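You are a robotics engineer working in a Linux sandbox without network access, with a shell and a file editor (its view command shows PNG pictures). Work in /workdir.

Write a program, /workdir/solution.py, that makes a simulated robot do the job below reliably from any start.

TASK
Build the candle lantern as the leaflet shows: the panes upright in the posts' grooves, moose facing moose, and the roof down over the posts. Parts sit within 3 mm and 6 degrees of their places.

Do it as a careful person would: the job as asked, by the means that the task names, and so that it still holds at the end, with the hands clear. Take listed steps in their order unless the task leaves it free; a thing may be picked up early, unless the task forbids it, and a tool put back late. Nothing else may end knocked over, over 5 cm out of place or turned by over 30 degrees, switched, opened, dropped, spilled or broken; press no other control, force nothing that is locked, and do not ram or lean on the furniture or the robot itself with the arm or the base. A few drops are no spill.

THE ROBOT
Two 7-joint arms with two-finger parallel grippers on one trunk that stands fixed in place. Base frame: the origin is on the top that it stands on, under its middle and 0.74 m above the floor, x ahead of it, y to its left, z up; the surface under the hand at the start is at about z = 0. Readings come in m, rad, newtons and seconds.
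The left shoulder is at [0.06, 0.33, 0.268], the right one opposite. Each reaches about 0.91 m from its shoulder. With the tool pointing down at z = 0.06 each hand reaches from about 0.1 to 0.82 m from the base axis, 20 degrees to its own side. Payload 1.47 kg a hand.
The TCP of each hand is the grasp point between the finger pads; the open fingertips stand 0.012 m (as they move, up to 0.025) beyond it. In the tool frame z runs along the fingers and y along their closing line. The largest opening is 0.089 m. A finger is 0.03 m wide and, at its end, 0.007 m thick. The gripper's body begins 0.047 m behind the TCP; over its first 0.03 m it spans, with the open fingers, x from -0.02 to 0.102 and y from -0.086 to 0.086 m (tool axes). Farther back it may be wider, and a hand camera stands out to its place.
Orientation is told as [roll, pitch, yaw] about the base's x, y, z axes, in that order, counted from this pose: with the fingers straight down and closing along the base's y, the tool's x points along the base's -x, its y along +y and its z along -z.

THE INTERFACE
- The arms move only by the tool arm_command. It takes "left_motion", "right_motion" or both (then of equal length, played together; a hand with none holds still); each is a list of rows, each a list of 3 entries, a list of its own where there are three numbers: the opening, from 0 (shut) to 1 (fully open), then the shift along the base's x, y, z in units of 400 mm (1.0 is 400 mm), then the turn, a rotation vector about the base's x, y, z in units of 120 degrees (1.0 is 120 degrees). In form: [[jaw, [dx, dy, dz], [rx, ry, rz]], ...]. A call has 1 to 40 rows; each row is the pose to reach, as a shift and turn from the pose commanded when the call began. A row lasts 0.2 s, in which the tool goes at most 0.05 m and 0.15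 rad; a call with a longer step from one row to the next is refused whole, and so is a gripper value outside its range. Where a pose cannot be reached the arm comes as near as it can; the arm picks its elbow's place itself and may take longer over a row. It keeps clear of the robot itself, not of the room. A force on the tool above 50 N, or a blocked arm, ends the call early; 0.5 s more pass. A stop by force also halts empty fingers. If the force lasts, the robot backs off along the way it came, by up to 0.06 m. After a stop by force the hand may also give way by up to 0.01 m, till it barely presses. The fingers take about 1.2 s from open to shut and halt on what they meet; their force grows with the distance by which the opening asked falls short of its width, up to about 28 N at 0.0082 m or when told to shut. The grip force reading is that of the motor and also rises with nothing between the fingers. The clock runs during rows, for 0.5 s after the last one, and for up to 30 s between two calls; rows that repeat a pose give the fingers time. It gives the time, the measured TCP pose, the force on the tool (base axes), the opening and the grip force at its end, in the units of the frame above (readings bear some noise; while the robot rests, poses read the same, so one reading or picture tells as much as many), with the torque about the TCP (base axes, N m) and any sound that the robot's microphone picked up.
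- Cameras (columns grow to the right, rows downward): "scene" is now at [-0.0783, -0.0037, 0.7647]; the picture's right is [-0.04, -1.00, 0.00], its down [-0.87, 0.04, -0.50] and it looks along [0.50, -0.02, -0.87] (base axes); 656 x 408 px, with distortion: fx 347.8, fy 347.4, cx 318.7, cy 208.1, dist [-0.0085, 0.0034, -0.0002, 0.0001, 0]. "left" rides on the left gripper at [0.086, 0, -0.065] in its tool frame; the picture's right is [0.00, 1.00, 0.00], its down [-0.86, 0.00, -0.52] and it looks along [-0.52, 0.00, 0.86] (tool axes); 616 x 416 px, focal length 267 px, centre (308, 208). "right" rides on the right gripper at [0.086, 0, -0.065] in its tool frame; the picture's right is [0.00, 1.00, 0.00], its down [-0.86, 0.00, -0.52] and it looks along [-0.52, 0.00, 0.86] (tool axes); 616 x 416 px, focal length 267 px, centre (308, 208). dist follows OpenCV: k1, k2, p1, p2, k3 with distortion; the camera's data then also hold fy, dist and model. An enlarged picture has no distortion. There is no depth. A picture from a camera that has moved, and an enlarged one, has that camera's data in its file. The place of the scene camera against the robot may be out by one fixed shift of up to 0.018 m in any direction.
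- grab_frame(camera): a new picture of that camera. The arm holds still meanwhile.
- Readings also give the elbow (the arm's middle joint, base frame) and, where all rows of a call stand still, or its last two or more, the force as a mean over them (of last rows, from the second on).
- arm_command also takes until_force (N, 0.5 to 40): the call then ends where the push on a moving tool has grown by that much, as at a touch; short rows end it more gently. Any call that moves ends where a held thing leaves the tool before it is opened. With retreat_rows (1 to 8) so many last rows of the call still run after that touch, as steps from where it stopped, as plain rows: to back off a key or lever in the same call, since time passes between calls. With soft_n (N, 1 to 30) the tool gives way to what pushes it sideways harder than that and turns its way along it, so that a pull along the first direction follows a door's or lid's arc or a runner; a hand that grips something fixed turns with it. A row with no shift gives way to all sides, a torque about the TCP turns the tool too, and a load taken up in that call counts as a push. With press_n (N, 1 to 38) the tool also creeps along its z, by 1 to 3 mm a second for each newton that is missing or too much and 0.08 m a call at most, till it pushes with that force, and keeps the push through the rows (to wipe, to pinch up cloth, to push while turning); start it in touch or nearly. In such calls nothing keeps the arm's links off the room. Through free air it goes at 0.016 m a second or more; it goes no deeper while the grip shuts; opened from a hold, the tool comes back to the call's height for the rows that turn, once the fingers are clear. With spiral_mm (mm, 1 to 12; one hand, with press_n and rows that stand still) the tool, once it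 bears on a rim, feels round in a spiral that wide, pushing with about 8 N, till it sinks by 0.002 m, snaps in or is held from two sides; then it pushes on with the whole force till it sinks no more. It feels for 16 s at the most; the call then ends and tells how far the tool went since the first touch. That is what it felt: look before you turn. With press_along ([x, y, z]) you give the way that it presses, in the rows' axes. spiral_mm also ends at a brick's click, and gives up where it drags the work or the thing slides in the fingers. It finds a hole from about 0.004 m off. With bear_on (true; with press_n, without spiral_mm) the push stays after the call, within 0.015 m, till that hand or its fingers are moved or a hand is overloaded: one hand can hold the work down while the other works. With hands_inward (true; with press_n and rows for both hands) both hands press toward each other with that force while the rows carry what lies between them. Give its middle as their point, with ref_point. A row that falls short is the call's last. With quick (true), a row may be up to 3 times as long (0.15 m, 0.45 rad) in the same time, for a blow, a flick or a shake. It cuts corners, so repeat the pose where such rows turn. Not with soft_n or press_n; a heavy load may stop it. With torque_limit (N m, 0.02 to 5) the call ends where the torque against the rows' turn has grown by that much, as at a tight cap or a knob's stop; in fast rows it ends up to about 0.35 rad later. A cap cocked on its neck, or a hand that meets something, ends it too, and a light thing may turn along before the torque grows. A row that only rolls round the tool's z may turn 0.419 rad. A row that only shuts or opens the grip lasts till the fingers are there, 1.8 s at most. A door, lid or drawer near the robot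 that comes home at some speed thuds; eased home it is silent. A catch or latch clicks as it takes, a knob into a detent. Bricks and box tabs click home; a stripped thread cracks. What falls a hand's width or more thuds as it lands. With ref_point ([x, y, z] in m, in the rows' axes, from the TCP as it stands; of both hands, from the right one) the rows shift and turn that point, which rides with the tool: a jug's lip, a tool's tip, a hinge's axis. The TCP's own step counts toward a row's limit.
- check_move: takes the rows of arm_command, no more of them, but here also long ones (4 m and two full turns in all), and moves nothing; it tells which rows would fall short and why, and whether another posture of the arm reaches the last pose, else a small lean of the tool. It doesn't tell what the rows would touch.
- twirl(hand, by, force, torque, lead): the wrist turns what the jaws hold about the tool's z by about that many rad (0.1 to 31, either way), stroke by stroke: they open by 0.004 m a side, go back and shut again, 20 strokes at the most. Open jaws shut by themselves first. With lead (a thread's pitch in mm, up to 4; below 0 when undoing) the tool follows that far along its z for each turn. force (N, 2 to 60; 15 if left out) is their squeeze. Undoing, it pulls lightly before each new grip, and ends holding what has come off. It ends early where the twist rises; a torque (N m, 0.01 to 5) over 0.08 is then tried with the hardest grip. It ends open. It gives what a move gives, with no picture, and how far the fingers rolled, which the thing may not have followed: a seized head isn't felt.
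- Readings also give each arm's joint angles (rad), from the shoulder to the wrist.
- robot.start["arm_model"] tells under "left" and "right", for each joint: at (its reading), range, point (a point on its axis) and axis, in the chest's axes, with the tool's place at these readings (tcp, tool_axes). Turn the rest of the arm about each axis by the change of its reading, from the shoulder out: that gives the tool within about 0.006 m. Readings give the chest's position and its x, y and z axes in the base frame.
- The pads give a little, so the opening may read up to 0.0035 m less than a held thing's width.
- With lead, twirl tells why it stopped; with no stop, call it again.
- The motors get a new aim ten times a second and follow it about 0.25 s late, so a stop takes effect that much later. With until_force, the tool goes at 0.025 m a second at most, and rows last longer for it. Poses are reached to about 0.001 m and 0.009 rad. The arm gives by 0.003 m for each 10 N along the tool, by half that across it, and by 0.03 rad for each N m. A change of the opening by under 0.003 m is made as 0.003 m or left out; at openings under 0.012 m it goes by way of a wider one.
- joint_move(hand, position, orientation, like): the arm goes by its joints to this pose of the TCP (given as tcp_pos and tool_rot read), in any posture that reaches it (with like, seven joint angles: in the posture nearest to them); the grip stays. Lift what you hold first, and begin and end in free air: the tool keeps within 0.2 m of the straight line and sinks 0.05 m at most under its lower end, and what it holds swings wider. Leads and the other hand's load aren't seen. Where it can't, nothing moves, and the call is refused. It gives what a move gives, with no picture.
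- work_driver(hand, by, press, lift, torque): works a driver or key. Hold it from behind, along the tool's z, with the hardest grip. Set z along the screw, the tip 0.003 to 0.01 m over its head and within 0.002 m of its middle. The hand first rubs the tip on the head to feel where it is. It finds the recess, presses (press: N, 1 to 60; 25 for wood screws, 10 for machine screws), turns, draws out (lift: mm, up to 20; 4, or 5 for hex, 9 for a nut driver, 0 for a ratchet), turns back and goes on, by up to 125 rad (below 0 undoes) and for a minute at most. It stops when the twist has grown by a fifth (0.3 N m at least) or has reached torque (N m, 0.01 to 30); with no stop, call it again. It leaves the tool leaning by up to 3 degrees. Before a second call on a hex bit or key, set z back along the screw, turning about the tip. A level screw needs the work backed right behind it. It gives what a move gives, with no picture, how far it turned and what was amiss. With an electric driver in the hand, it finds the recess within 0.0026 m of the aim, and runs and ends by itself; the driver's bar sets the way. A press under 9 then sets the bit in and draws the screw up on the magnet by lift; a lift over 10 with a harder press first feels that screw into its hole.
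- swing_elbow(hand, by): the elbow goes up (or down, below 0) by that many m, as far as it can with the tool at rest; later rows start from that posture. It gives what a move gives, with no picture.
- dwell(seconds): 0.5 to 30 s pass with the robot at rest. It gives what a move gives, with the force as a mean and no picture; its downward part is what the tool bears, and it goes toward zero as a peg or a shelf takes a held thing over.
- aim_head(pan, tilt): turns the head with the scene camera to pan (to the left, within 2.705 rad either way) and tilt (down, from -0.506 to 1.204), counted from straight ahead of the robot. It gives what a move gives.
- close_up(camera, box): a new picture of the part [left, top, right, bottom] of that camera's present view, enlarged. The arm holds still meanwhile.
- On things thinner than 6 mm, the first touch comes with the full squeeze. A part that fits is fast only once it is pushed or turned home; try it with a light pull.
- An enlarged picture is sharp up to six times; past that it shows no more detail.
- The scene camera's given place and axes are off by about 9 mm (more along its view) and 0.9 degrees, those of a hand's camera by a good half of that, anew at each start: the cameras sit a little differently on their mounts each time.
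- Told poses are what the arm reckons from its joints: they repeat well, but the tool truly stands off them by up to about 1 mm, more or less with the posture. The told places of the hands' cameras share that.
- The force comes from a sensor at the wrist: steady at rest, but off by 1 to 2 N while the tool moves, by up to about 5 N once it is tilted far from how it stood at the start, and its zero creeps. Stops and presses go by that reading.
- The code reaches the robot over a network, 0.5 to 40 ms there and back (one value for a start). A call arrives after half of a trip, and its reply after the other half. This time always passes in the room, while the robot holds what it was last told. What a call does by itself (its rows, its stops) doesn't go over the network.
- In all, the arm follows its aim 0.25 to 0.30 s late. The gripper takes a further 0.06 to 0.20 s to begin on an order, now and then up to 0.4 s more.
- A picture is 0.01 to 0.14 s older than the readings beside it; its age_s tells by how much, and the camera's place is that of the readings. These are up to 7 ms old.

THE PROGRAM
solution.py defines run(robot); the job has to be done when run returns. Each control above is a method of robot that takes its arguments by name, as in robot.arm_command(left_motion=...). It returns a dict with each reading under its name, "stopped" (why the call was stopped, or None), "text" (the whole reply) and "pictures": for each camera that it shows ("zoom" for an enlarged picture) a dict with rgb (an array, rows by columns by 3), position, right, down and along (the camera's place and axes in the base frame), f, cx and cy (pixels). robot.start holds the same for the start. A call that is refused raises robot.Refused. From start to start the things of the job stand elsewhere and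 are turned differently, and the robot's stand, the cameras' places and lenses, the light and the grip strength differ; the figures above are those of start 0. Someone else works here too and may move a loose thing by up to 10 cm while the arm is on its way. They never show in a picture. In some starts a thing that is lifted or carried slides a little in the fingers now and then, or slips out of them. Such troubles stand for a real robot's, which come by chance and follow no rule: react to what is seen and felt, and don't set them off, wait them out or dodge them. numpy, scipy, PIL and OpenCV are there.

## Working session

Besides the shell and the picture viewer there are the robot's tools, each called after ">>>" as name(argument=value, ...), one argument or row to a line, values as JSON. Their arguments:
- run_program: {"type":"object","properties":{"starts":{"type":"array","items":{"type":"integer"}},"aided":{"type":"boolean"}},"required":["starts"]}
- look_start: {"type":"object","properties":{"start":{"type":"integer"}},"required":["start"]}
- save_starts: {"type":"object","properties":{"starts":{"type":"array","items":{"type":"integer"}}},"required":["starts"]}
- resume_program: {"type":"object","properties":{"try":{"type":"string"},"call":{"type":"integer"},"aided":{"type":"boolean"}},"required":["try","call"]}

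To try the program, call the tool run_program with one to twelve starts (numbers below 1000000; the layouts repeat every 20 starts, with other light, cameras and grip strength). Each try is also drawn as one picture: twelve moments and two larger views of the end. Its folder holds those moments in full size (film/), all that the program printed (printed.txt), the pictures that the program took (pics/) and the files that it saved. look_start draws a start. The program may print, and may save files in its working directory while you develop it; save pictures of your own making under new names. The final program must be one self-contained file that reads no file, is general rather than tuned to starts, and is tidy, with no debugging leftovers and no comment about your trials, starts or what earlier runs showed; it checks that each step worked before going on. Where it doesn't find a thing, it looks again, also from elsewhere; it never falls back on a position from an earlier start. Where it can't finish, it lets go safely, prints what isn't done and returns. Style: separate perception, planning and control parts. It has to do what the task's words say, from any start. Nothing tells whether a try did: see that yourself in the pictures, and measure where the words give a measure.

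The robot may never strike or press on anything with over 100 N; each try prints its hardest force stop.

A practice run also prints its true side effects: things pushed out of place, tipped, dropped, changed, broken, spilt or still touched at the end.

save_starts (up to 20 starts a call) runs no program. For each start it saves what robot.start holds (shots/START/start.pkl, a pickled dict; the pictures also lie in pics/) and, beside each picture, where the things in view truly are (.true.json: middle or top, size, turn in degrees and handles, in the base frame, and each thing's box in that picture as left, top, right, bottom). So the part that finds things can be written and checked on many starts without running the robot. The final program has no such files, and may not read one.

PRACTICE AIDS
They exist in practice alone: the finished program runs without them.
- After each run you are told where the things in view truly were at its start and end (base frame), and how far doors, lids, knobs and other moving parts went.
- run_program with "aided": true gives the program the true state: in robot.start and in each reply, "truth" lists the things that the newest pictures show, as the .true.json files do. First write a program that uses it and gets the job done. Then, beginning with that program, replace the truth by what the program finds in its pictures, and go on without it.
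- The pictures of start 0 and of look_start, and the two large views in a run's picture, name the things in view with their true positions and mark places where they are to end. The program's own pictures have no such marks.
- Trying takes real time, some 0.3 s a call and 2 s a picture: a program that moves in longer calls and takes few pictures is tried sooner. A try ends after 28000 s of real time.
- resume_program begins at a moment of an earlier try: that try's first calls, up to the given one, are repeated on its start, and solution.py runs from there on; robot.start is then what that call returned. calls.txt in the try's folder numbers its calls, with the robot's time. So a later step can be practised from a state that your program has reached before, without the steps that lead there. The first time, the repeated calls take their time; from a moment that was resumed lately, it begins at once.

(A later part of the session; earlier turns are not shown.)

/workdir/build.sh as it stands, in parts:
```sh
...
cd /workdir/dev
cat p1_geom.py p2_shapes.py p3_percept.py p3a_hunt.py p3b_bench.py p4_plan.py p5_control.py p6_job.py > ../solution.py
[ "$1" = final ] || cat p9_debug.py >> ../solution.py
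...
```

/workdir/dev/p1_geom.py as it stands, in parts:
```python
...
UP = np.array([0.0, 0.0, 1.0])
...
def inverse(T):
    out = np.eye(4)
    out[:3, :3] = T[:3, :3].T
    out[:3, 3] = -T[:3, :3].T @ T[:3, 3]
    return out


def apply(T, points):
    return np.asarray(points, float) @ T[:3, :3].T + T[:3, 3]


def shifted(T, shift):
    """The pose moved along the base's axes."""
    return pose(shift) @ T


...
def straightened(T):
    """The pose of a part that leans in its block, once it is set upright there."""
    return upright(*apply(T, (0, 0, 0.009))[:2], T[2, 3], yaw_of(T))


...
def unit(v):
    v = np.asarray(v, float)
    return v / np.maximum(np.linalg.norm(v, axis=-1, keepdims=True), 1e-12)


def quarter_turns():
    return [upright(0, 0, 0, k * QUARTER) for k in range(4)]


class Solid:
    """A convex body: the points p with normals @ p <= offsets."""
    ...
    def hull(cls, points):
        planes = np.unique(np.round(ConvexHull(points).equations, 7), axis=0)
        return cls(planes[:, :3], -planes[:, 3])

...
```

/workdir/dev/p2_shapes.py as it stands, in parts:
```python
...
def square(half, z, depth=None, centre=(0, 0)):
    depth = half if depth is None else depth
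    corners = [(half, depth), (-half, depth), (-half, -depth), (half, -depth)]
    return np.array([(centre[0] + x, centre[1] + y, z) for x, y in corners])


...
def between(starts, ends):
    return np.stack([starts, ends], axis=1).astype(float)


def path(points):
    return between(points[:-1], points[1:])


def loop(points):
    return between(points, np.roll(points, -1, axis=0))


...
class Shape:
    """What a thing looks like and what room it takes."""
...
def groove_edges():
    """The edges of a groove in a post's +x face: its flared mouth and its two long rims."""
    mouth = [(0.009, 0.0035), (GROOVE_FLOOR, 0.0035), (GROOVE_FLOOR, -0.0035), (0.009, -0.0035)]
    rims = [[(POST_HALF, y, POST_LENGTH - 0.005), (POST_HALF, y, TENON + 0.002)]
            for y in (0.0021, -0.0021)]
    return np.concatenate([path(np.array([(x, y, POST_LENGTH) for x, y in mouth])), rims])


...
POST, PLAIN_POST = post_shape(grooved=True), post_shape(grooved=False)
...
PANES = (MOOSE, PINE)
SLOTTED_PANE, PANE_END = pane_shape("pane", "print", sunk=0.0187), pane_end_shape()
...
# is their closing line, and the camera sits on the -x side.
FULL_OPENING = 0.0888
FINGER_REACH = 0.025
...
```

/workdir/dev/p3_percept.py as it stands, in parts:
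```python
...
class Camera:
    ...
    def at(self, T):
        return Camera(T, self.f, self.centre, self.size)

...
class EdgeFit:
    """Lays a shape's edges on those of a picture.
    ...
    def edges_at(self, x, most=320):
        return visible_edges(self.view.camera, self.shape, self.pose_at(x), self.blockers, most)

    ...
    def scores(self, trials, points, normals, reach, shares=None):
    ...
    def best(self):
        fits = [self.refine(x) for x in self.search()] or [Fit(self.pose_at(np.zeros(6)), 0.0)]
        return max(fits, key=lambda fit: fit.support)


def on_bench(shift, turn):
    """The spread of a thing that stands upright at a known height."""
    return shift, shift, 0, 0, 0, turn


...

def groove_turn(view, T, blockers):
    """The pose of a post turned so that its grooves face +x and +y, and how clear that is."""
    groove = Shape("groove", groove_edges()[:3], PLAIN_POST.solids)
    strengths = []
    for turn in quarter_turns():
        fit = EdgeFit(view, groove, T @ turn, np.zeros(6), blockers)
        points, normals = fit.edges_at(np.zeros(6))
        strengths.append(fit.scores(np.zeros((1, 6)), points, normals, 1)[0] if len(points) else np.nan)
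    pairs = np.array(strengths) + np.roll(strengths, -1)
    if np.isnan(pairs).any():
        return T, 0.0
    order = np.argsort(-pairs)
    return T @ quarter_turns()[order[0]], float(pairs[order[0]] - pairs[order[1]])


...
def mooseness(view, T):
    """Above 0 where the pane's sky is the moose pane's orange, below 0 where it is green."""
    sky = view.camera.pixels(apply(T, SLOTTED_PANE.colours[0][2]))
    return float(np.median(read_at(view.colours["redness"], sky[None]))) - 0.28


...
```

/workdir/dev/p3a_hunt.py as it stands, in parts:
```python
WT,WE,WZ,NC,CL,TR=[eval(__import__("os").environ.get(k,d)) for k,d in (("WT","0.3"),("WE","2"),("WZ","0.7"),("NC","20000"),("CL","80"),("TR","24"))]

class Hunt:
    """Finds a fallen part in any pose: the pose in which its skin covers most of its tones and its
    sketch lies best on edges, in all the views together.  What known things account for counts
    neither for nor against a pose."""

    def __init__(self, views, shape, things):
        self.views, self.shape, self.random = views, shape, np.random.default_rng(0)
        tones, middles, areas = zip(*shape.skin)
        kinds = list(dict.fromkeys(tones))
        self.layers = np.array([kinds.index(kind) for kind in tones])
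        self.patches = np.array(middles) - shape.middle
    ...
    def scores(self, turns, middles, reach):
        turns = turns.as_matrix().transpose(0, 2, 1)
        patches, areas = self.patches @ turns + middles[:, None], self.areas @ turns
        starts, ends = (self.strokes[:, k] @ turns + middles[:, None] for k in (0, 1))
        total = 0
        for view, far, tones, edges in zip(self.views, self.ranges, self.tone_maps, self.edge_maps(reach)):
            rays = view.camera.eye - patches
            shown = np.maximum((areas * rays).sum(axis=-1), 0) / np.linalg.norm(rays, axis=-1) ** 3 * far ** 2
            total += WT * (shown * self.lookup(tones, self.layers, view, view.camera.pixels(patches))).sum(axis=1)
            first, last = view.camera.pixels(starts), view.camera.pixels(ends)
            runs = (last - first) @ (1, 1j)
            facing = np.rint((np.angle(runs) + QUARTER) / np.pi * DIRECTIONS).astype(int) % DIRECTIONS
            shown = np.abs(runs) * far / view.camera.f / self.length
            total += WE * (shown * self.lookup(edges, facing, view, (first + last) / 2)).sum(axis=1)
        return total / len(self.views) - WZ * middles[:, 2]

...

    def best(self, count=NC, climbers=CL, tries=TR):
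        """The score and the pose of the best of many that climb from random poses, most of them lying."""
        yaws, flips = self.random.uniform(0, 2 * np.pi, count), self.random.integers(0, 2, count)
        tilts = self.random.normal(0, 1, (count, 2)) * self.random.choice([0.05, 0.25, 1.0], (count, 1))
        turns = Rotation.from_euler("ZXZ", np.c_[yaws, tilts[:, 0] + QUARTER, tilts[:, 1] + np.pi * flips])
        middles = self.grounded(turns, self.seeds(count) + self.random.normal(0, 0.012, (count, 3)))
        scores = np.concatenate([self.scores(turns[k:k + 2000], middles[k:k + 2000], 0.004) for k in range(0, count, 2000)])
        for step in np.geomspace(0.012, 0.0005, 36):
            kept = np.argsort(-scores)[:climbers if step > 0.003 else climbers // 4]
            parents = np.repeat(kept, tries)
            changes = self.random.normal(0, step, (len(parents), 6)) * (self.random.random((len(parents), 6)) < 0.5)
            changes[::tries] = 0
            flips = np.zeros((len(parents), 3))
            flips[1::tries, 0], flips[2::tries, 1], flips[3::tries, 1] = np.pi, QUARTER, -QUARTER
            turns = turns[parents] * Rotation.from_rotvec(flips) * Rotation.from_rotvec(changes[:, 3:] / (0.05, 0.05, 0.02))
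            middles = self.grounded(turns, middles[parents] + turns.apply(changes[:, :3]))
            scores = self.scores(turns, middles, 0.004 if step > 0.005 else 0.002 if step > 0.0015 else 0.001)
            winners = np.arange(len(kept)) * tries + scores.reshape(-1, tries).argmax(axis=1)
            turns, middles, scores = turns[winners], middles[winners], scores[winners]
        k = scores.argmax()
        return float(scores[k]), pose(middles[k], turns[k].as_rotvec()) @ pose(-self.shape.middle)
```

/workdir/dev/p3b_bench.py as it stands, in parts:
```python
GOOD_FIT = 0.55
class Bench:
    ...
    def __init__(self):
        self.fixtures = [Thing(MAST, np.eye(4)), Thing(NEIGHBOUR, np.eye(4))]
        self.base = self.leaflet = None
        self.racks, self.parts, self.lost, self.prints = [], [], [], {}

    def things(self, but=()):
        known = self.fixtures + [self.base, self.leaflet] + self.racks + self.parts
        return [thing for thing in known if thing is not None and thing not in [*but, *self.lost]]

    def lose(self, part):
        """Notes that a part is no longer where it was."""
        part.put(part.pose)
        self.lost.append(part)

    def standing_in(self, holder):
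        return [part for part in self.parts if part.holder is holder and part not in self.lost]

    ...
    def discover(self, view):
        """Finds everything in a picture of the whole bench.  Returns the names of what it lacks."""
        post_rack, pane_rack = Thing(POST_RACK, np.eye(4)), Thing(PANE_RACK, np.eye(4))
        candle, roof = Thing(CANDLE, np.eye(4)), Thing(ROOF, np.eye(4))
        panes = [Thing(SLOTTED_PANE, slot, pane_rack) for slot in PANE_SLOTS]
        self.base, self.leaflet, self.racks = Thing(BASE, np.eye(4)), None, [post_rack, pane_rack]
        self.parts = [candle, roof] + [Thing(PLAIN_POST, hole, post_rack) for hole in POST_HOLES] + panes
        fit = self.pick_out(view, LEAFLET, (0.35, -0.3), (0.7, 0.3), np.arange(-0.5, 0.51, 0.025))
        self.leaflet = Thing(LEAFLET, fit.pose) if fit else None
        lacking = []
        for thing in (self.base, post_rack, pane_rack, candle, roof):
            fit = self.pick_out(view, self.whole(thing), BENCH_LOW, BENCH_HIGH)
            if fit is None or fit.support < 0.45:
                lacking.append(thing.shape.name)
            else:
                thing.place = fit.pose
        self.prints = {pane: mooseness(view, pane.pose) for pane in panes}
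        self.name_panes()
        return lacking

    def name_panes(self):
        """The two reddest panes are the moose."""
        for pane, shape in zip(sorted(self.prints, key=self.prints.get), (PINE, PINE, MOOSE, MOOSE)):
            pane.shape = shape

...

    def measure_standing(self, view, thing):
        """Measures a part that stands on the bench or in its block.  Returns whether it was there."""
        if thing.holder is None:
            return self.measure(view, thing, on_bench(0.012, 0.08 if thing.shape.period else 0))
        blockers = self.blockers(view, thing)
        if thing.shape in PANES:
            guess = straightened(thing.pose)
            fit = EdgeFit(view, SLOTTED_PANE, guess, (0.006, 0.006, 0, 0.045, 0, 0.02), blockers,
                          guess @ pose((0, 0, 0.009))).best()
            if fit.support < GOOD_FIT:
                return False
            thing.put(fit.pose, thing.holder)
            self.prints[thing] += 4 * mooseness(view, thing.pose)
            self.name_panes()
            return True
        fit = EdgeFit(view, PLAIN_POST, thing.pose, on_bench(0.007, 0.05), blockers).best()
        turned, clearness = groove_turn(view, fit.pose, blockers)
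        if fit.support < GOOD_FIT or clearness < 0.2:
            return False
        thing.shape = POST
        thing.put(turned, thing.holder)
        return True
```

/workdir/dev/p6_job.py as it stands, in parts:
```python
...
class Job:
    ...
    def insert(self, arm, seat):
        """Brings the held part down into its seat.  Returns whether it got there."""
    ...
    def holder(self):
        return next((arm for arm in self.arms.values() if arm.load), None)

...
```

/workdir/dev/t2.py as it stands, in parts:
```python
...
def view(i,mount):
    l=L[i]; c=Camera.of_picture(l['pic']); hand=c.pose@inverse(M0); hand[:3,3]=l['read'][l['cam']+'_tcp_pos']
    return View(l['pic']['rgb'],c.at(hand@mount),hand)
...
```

```bash
cd /workdir; ls; ls runs | tail -30; ls start0/pics; cat dev/common.py; cat dev/t11.py; cat ed.py
```

```text
build.sh
ctx
dev
dev_bak_021
ed.py
lg
m1.png
m2.png
m3.png
m4.png
m5.png
mont.py
pics
runs
shots
solution.py
start0
019_start67
020_start0
021_start63
021_start64
021_start80
021_start81
021_start82
021_start83
021_start84
021_start85
021_start86
021_start87
021_start88
021_start89
022_start0
022_start1
022_start2
022_start3
022_start4
022_start5
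022_start6
022_start7
022_start8
022_start9
023_start20
023_start23
023_start24
023_start26
023_start28
023_start29
000_left.json
000_left.png
000_right.json
000_right.png
000_scene.json
000_scene.png
import glob,pickle,json,re,time,sys
for _f in ('p1_geom','p2_shapes','p3_percept','p3a_hunt','p3b_bench','p4_plan','p5_control'): exec(open(f'/workdir/dev/{_f}.py').read())
from PIL import Image
np.set_printoptions(suppress=True,precision=3,linewidth=200)
def overlay(view,items,blockers=(),text=''):
    im=view.rgb.astype(np.uint8).copy()
    for shape,T in items:
        P,N=visible_edges(view.camera,shape,T,blockers,2000)
        if not len(P): continue
        uv=view.camera.pixels(apply(T,P)); off,found=view.nearest_edges(uv,N,1.5)
        for (u,v),f in zip(np.rint(uv).astype(int),found): im[v:v+1,u:u+1]=(0,255,255) if f else (0,0,255)
    cv2.putText(im,text,(4,14),0,.45,(255,255,255),1)
    return im
def sheet(ims,out,cols=3):
    ims=[np.pad(i[:416,:656],((0,416-min(416,i.shape[0])),(0,0),(0,0)))[:,:616] if i.shape[1]>=616 else i for i in ims]
    while len(ims)%cols: ims.append(ims[0]*0)
    Image.fromarray(np.vstack([np.hstack(ims[i:i+cols]) for i in range(0,len(ims),cols)])).save(out)
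def truth_of(S):
    return json.load(open(f'/workdir/shots/{S%20}/pics/000_scene.true.json'))['things']
def load(f):
    D=pickle.load(open(f,'rb')); v=View(D['rgb'],Camera(*D['cam']),D['hand'],D['opening']); return D,v
SH={s.name:s for s in (BASE,CANDLE,ROOF,LEAFLET,PLAIN_POST,MOOSE,PINE,POST_RACK,PANE_RACK,MAST,NEIGHBOUR)}
def vw(d): return View(d['rgb'],Camera(*d['cam']),d.get('hand'),d.get('opening',0))
def wire(view,items,text=''):
    im=view.rgb.astype(np.uint8).copy()
    for shape,T,col in items:
        for a,b in view.camera.pixels(apply(T,shape.outline(apply(inverse(T),view.camera.eye)))): cv2.line(im,tuple(np.rint(a).astype(int)),tuple(np.rint(b).astype(int)),col,1)
        cv2.circle(im,tuple(np.rint(view.camera.pixels(T[:3,3])).astype(int)),4,col,-1)
    cv2.putText(im,text,(4,14),0,.45,(255,255,255),1); return im
exec(open('dev/common.py').read())
from multiprocessing import Pool
def one(f):
    D=pickle.load(open(f,'rb')); views=[vw(d) for d in D['views']]; shape=SH[D['name']]; t=D['truth']
    if not t or (t['tilt']<5 and shape is not CANDLE): return None
    things=[Thing(SH[n],T) for n,T in D['known'] if n in SH and n!='mast']
    out=f[14:-4].replace('drop','')+' '+shape.name[:5]; res=[]
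    for vs in (views[:1],views):
        t0=time.time(); s,T=Hunt(vs,shape,things).best(); d=(apply(T,shape.middle)-t['centre'])*1e3; l=np.degrees(lean_of(T))
        out+=' | s%.2f d%.0f'%(s,np.linalg.norm(d))+(' tilt %.0f/%.0f'%(l,t['tilt']) if len(vs)>1 else ''); res.append(np.linalg.norm(d))
    return shape.name,out,res[0]<60,res[1]<6 and min(abs(l-t['tilt']),abs(180-l-t['tilt']))<7,s,time.time()-t0
if __name__=='__main__':
    R=sorted(r for r in Pool(2).map(one,sorted(glob.glob('runs/02[23]*/drop*.pkl'))) if r)
    for r in R:
        if not r[3]: print(r[1])
    print('scene ok',sum(r[2] for r in R),'all ok',sum(r[3] for r in R),'of',len(R),'t%.1f'%np.mean([r[5] for r in R]),'scores',np.sort([r[4] for r in R if r[3]]).round(2))
def sub(f,*pairs):
    p='/workdir/dev/'+f; s=open(p).read()
    for a,b in zip(pairs[::2],pairs[1::2]):
        assert s.count(a)==1,(f,s.count(a),a)
        s=s.replace(a,b)
    open(p,'w').write(s)
def cut(f,a,b,new):
    p='/workdir/dev/'+f; s=open(p).read(); i=s.index(a); j=s.index(b,i+1) if b else len(s)
    open(p,'w').write(s[:i]+new+s[j:])
```

View /workdir/start0/pics/000_scene.png

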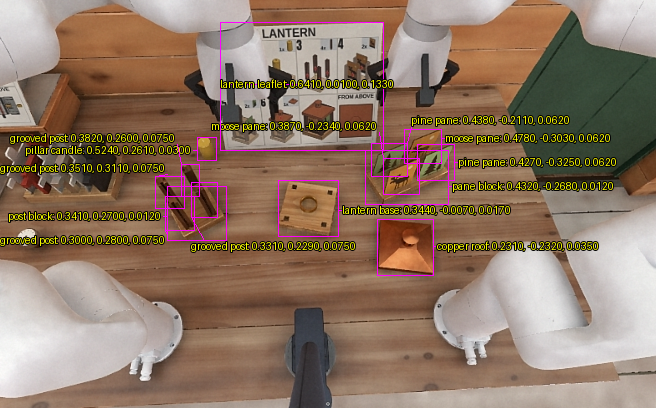

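```bash
cd /workdir; cp -r dev dev_bak_023; cat > /tmp/e1.py <<'EOF'
import sys; sys.path.insert(0,'/workdir'); from ed import *
# ---- shapes
cut('p2_shapes.py','FULL_OPENING = 0.0888',None,'''FULL_OPENING, TIP_HALF = 0.0888, 0.011
CAMERA_MOUNT = pose((-0.0864, 0, 0.065), (0, -np.radians(31.13), 0)) @ pose(turn=unit((1, 1, 0)) * np.pi)


def finger_reach(opening):
    """How far the fingertips stand beyond the TCP."""
    return 0.025 - 0.013 * (opening / FULL_OPENING) ** 3


def hand_bodies(opening):
    """The corners of the two fingers, their linkage, the wrist and the camera."""
    bodies = []
    for side in (1, -1):
        tip = square(TIP_HALF, -finger_reach(opening), 0.004, (0, side * (opening / 2 + 0.004)))
        pad = square(0.016, 0.0, 0.007, (0, side * (opening / 2 + 0.007)))
        root = square(0.020, 0.047, 0.016, (0, side * (opening / 2 + 0.016)))
        bodies.append(np.vstack([tip, pad, root]))
    for half, depth, centre, heights in ((0.020, 0.062 + 0.27 * opening, (0, 0), (0.044, 0.10)),
                                         (0.050, 0.062, (0, 0), (0.072, 0.25)),
                                         (0.054, 0.040, (-0.054, 0), (0.047, 0.15))):
        bodies.append(np.vstack([square(half, z, depth, centre) for z in heights]))
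    return bodies


@lru_cache(maxsize=None)
def hand_solids(opening):
    return [Solid.hull(body) for body in hand_bodies(opening)]


def hand_shape(opening):
    """A hand as an obstacle for the other one."""
    rings = [np.reshape(body, (-1, 4, 3)) for body in hand_bodies(opening)]
    edges = [loop(ring) for body in rings for ring in body] + [between(body[0], body[-1]) for body in rings]
    return Shape("other hand", np.concatenate(edges), hand_solids(opening))


HAND = Shape("hand", np.zeros((0, 2, 3)), [])


@dataclass(eq=False)
class Thing:
    """A thing on the bench.  Its place counts from what it stands in, or else from the robot."""
    shape: Shape
    place: np.ndarray
    holder: "Thing" = None
    home: "Thing" = None    # where a part stood at first
    lost: bool = False      # it is not where it was last seen
    fallen: bool = False    # it may lie or lean any way

    @property
    def pose(self):
        return self.place if self.holder is None else self.holder.pose @ self.place

    @property
    def held(self):
        return self.holder is not None and self.holder.shape is HAND

    @property
    def middle(self):
        return apply(self.pose, self.shape.middle)

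    def put(self, T, holder=None):
        self.place, self.holder = T if holder is None else inverse(holder.pose) @ T, holder

    def solids(self):
        return [solid.at(self.pose) for solid in self.shape.solids]

    def points(self):
        return apply(self.pose, self.shape.skeleton)
''')
# ---- hunt
cut('p3a_hunt.py','WT,WE','\n\nclass Hunt','')
sub('p3a_hunt.py','WT * ','0.3 * ','WE * ','2 * ','total / len(self.views) - WZ * middles','total / min(len(self.views), 3) - 0.7 * middles','count=NC, climbers=CL, tries=TR','count=20000, climbers=80, tries=24')
# ---- perception
sub('p3_percept.py','''def groove_turn(view, T, blockers):
    """The pose of a post turned so that its grooves face +x and +y, and how clear that is."""
    groove = Shape("groove", groove_edges()[:3], PLAIN_POST.solids)
    strengths = []
    for turn in quarter_turns():
        fit = EdgeFit(view, groove, T @ turn, np.zeros(6), blockers)
        points, normals = fit.edges_at(np.zeros(6))
        strengths.append(fit.scores(np.zeros((1, 6)), points, normals, 1)[0] if len(points) else np.nan)
''','''def edge_strength(view, edges, shape, T, blockers):
    """How clearly these edges of the shape show; not a number where they are out of sight."""
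    fit = EdgeFit(view, Shape("detail", edges, shape.solids), T, np.zeros(6), blockers)
    points, normals = fit.edges_at(np.zeros(6))
    return fit.scores(np.zeros((1, 6)), points, normals, 1)[0] if len(points) else np.nan


def fallen_part(view, shape, guess, spread, blockers, axes):
    """The pose of a part that has fallen and may lie end for end.  The spread is in these axes."""
    frame = shifted(axes, apply(guess, shape.middle) - axes[:3, 3])
    if shape.telltale is None:
        return EdgeFit(view, shape, guess, spread, blockers, frame).best()
    ways = guess, guess @ pose(2 * shape.middle, (np.pi, 0, 0))
    fits = [EdgeFit(view, shape, T, spread, blockers, frame).best() for T in ways]
    return max(fits, key=lambda fit: fit.support + np.nan_to_num(
        edge_strength(view, shape.telltale, shape, fit.pose, blockers) - 0.4))


def groove_turn(view, T, blockers):
    """The pose of a post turned so that its grooves face +x and +y, and how clear that is."""
    strengths = [edge_strength(view, groove_edges()[:3], PLAIN_POST, T @ turn, blockers) for turn in quarter_turns()]
''')
# ---- bench
sub('p3b_bench.py','self.racks, self.parts, self.lost, self.prints = [], [], [], {}','self.racks, self.parts, self.prints = [], [], {}',
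'thing not in [*but, *self.lost]]','thing not in but and not thing.lost]',
'''        part.put(part.pose)
        self.lost.append(part)
''','''        part.put(part.pose)
        part.lost, part.shape = True, PLAIN_POST if part.shape is POST else part.shape
''','part.holder is holder and part not in self.lost]','part.holder is holder and not (part.lost or part.fallen)]',
'''        self.prints = {pane''','''        for part in self.parts:
            part.home = Thing(part.shape, part.place, part.holder)
        self.prints = {pane''')
cut('p3b_bench.py','    def measure_standing',None,'''    def measure_standing(self, view, part):
        """Measures a part that is to be taken from above.  Returns whether it was there."""
        shape, guess, pivot = PLAIN_POST if part.shape is POST else part.shape, part.pose, np.zeros(3)
        if part.fallen:
            spread, pivot = (0.005, 0.005, 0.004, 0.08, 0.08, 0.8 * (shape is PLAIN_POST) + 0.06), shape.middle
        elif shape in PANES:
            shape, guess, pivot = SLOTTED_PANE, straightened(guess), 0.009 * UP
            spread = (0.006, 0.006, 0, 0.045, 0, 0.02)
        else:
            spread = on_bench(0.007, 0.05) if shape is PLAIN_POST else on_bench(0.012, 0.08 if shape.period else 0)
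        blockers = self.blockers(view, part)
        fit = EdgeFit(view, shape, guess, spread, blockers, guess @ pose(pivot)).best()
        T, clearness = groove_turn(view, fit.pose, blockers) if shape is PLAIN_POST else (fit.pose, 1.0)
        if fit.support < GOOD_FIT or clearness < 0.2:
            return False
        part.put(T, part.holder)
        if shape is PLAIN_POST:
            part.shape = POST
        if shape is SLOTTED_PANE:
            self.prints[part] += 4 * mooseness(view, T)
            self.name_panes()
        return True

    def measure_fallen(self, view, part, spread):
        """Renews a fallen part's pose within a spread in the hand's axes.  Returns whether it was there."""
        fit = fallen_part(view, part.shape, part.pose, spread, self.blockers(view, part), view.hand)
        if fit.support >= GOOD_FIT:
            part.put(fit.pose, part.holder)
        return fit.support >= GOOD_FIT

    def hunt(self, views, part):
        """The score and the pose of the best match for a lost part in these views."""
        return Hunt(views, part.shape, self.things(but=self.fixtures[:1])).best()
''')
EOF
python3 /tmp/e1.py; grep -n "FINGER_REACH" dev/p*.py; grep -n "joint_move" -r dev/*.py | head; ls dev
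```

```text
cal0.pkl
cases.pkl
col.py
common.py
exp_head.py
meas1.py
meas2.py
meas3.py
meas4.py
mkset.py
p1_geom.py
p2_shapes.py
p3_percept.py
p3a_hunt.py
p3b_bench.py
p4_plan.py
p5_control.py
p6_job.py
p9_debug.py
t1.py
t10.py
t11.py
t12.py
t13.py
t2.py
t3.py
t4.py
t5.py
t6.py
t7.py
t8.py
t9.py
x_drop.py
```

```bash
cd /workdir; ls runs/020_start0; cat runs/020_start0/printed.txt | cut -c1-250 | head -70; grep -rn "joint_move" runs/020_start0/calls.txt | head -5 | cut -c1-300
```

```text
calls.txt
film
film.png
hand0_20.pkl
hand0_88.pkl
hand1_20.pkl
hand1_88.pkl
pics
printed.txt
solution.py
home [-0.094, -0.749, -0.44, 2.091, -0.291, 1.742, -1.419]
camera up az 0
   camera z 0.376
solution.py:1393: UserWarning: Gimbal lock detected. Setting third angle to zero since it is not possible to uniquely determine all angles.
  if not jm(T): continue
   ok t 12.9 None [-0.34 -1.18  1.42  2.67  3.06  0.88 -1.93] [-0.175, 0.1911, 0.3873] 0.0008
    post turn 0 ........
    post turn 2 ........
    post turn 3 ........
    pane turn 0 ........
    pane turn 2 ........
    pane turn 3 ........
   ok t 32.3 None [-0.09 -0.75 -0.44  2.09 -0.29  1.74 -1.42] [-0.1062, 0.3371, 0.5149] 0.0002
camera up az 0.5
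   camera z 0.376
   ok t 37.3 None [ 2.43 -0.35 -1.11  2.62 -2.31  1.34  2.43] [0.1508, 0.346, 0.551] 0.0005
    post turn 0 ........
    post turn 1 ........
    post turn 2 ........
    post turn 3 ........
    pane turn 0 ........
    pane turn 1 ........
    pane turn 2 ........
    pane turn 3 ........
   ok t 56.3 None [-0.09 -0.75 -0.44  2.09 -0.3   1.74 -1.42] [-0.1069, 0.3369, 0.5141] 0.0002
camera down az 0
   camera z 0.204
   ok t 60.8 None [-0.34 -1.18  1.42  2.67  3.06  0.87  1.21] [-0.175, 0.1919, 0.3878] 0.0012
    post turn 0 ........
    post turn 2 ........
    post turn 3 ........
    pane turn 0 ........
    pane turn 2 ........
    pane turn 3 ........
   ok t 68.4 None [-0.09 -0.75 -0.44  2.09 -0.3   1.74 -1.42] [-0.1069, 0.336, 0.515] 0.0008
camera down az 0.5
   camera z 0.204
   ok t 71.3 None [ 1.28 -0.14  0.01  2.58 -2.21  1.1  -0.54] [0.0621, 0.321, 0.5661] 0.0007
    post turn 0 ........
    post turn 1 ........
    post turn 2 ........
    post turn 3 ........
    pane turn 0 ........
    pane turn 1 ........
    pane turn 2 ........
    pane turn 3 ........
   ok t 78.4 None [-0.09 -0.75 -0.44  2.09 -0.3   1.74 -1.41] [-0.107, 0.337, 0.5149] 0.0004
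camera down az -0.4
   camera z 0.204
   ok t 82.2 None [ 0.93 -0.19 -0.17  2.61  2.37  0.99  0.45] [0.065, 0.3381, 0.566] 0.0003
   ok t 85.9 None [-0.09 -0.75 -0.44  2.09 -0.3   1.75 -1.42] [-0.1071, 0.338, 0.5141] 0.0011
camera down az 0.9
   camera z 0.204
   ok t 88.4 None [ 0.86  0.1   0.62  2.34 -1.75  1.49 -0.71] [0.0841, 0.2552, 0.5551] 0.0009
   ok t 90.8 None [-0.09 -0.75 -0.44  2.09 -0.29  1.75 -1.42] [-0.1071, 0.3371, 0.5151] 0.0004
5:5 12.9 s joint_move
64:64 32.3 s joint_move
65:65 37.3 s joint_move
140:140 56.3 s joint_move
141:141 60.8 s joint_move
```

```bash
cd /workdir; sed -n '1365,1425p' runs/020_start0/solution.py | cut -c1-260
```

```text
    def aim(self, pan, tilt):
        self.robot.aim_head(pan=pan, tilt=tilt)
        self.lens = Camera.of_picture(self.robot.grab_frame(camera="scene")["pictures"]["scene"])

    def look(self, points):
        box = self.lens.at(self.lens.pose @ self.correction).box_round(points)
        picture = self.robot.close_up(camera="scene", box=box)["pictures"]["zoom"]
        camera = Camera.of_picture(picture)
        return View(picture["rgb"], camera.at(camera.pose @ self.correction))

    def look_at_bench(self):
        return self.look([(x, y, z) for x, z in ((-0.03, 0), (0.62, 0.14)) for y in (-0.46, 0.46)])
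def rpy(T): return Rotation.from_matrix(T[:3,:3]).as_euler('xyz').tolist()
def run(robot):
    np.set_printoptions(suppress=True,precision=2,linewidth=200)
    b=Bench(); A=Arm(robot,'left',b); B=Arm(robot,'right',b)
    A.park(); B.park(); home=A.joints; print('home',home)
    P=np.array([0.34,-0.10,0.29]); rad=bearing('left',P)
    def jm(T,**k):
        try: r=robot.joint_move(hand='left',position=T[:3,3].tolist(),orientation=rpy(T),**k)
        except robot.Refused as e: print('   refused',str(e)[:150]); return False
        A.note(r); A.aim=A.hand.pose; print('   ok t',r['t'],r['stopped'],np.array(A.joints),r['left_elbow'],round(distance(T,A.aim),4)); return True
    n=0
    for cam,az in ((0,0),(0,.5),(1,0),(1,.5),(1,-.4),(1,.9)):
        print('camera',('up','down')[cam],'az',az)
        # hand z points back to the shoulder
        T=upright(*P,rad+az)@pose(turn=(0,-QUARTER,0))@upright(0,0,0,np.pi*(1-cam))
        print('   camera z',(T@CAMERA_MOUNT)[2,3].round(3))
        if not jm(T): continue
        if az in(0,.5) :
          for name,wA,wB,back in (('post',.02,.04,.015),('pane',.081,.024,.013)):
            A.set_opening(wA); B.opening=wB; axis=apply(T,(0,0,-back)); 
            for turn in range(4):
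                H=upright(axis[0],axis[1],0.43,rad+az+turn*QUARTER); 
                if not np.isfinite(strain('right',H)): continue
                way=crossing('right',B.aim,B.roll,H,.15,.7)
                res=''
                for dz in (.12,.10,.08,.07,.06,.05,.04,.03):
                    res+='.' if B.can_follow(way+[at_height(H,P[2]+dz)]) else 'X'
                print('   ',name,'turn',turn,res)
          if n<2 and az==0 or n==1:
            H=upright(P[0],P[1]-.06,0.43,rad+az+np.pi+.8*n)
            if B.visit([H]):
                for w in (0.0888,0.02):
                    A.set_opening(w); v=B.look(apply(T,square(.12,.05))); import pickle; pickle.dump((v.rgb.astype(np.uint8),v.camera.pose,v.camera.f,v.camera.centre,v.camera.size,A.hand.pose,w),open('hand%d_%d.pkl'%(n,w*1000),'wb'))
                B.park()
            n+=1
        jm(PARKED['left'],like=home)
```

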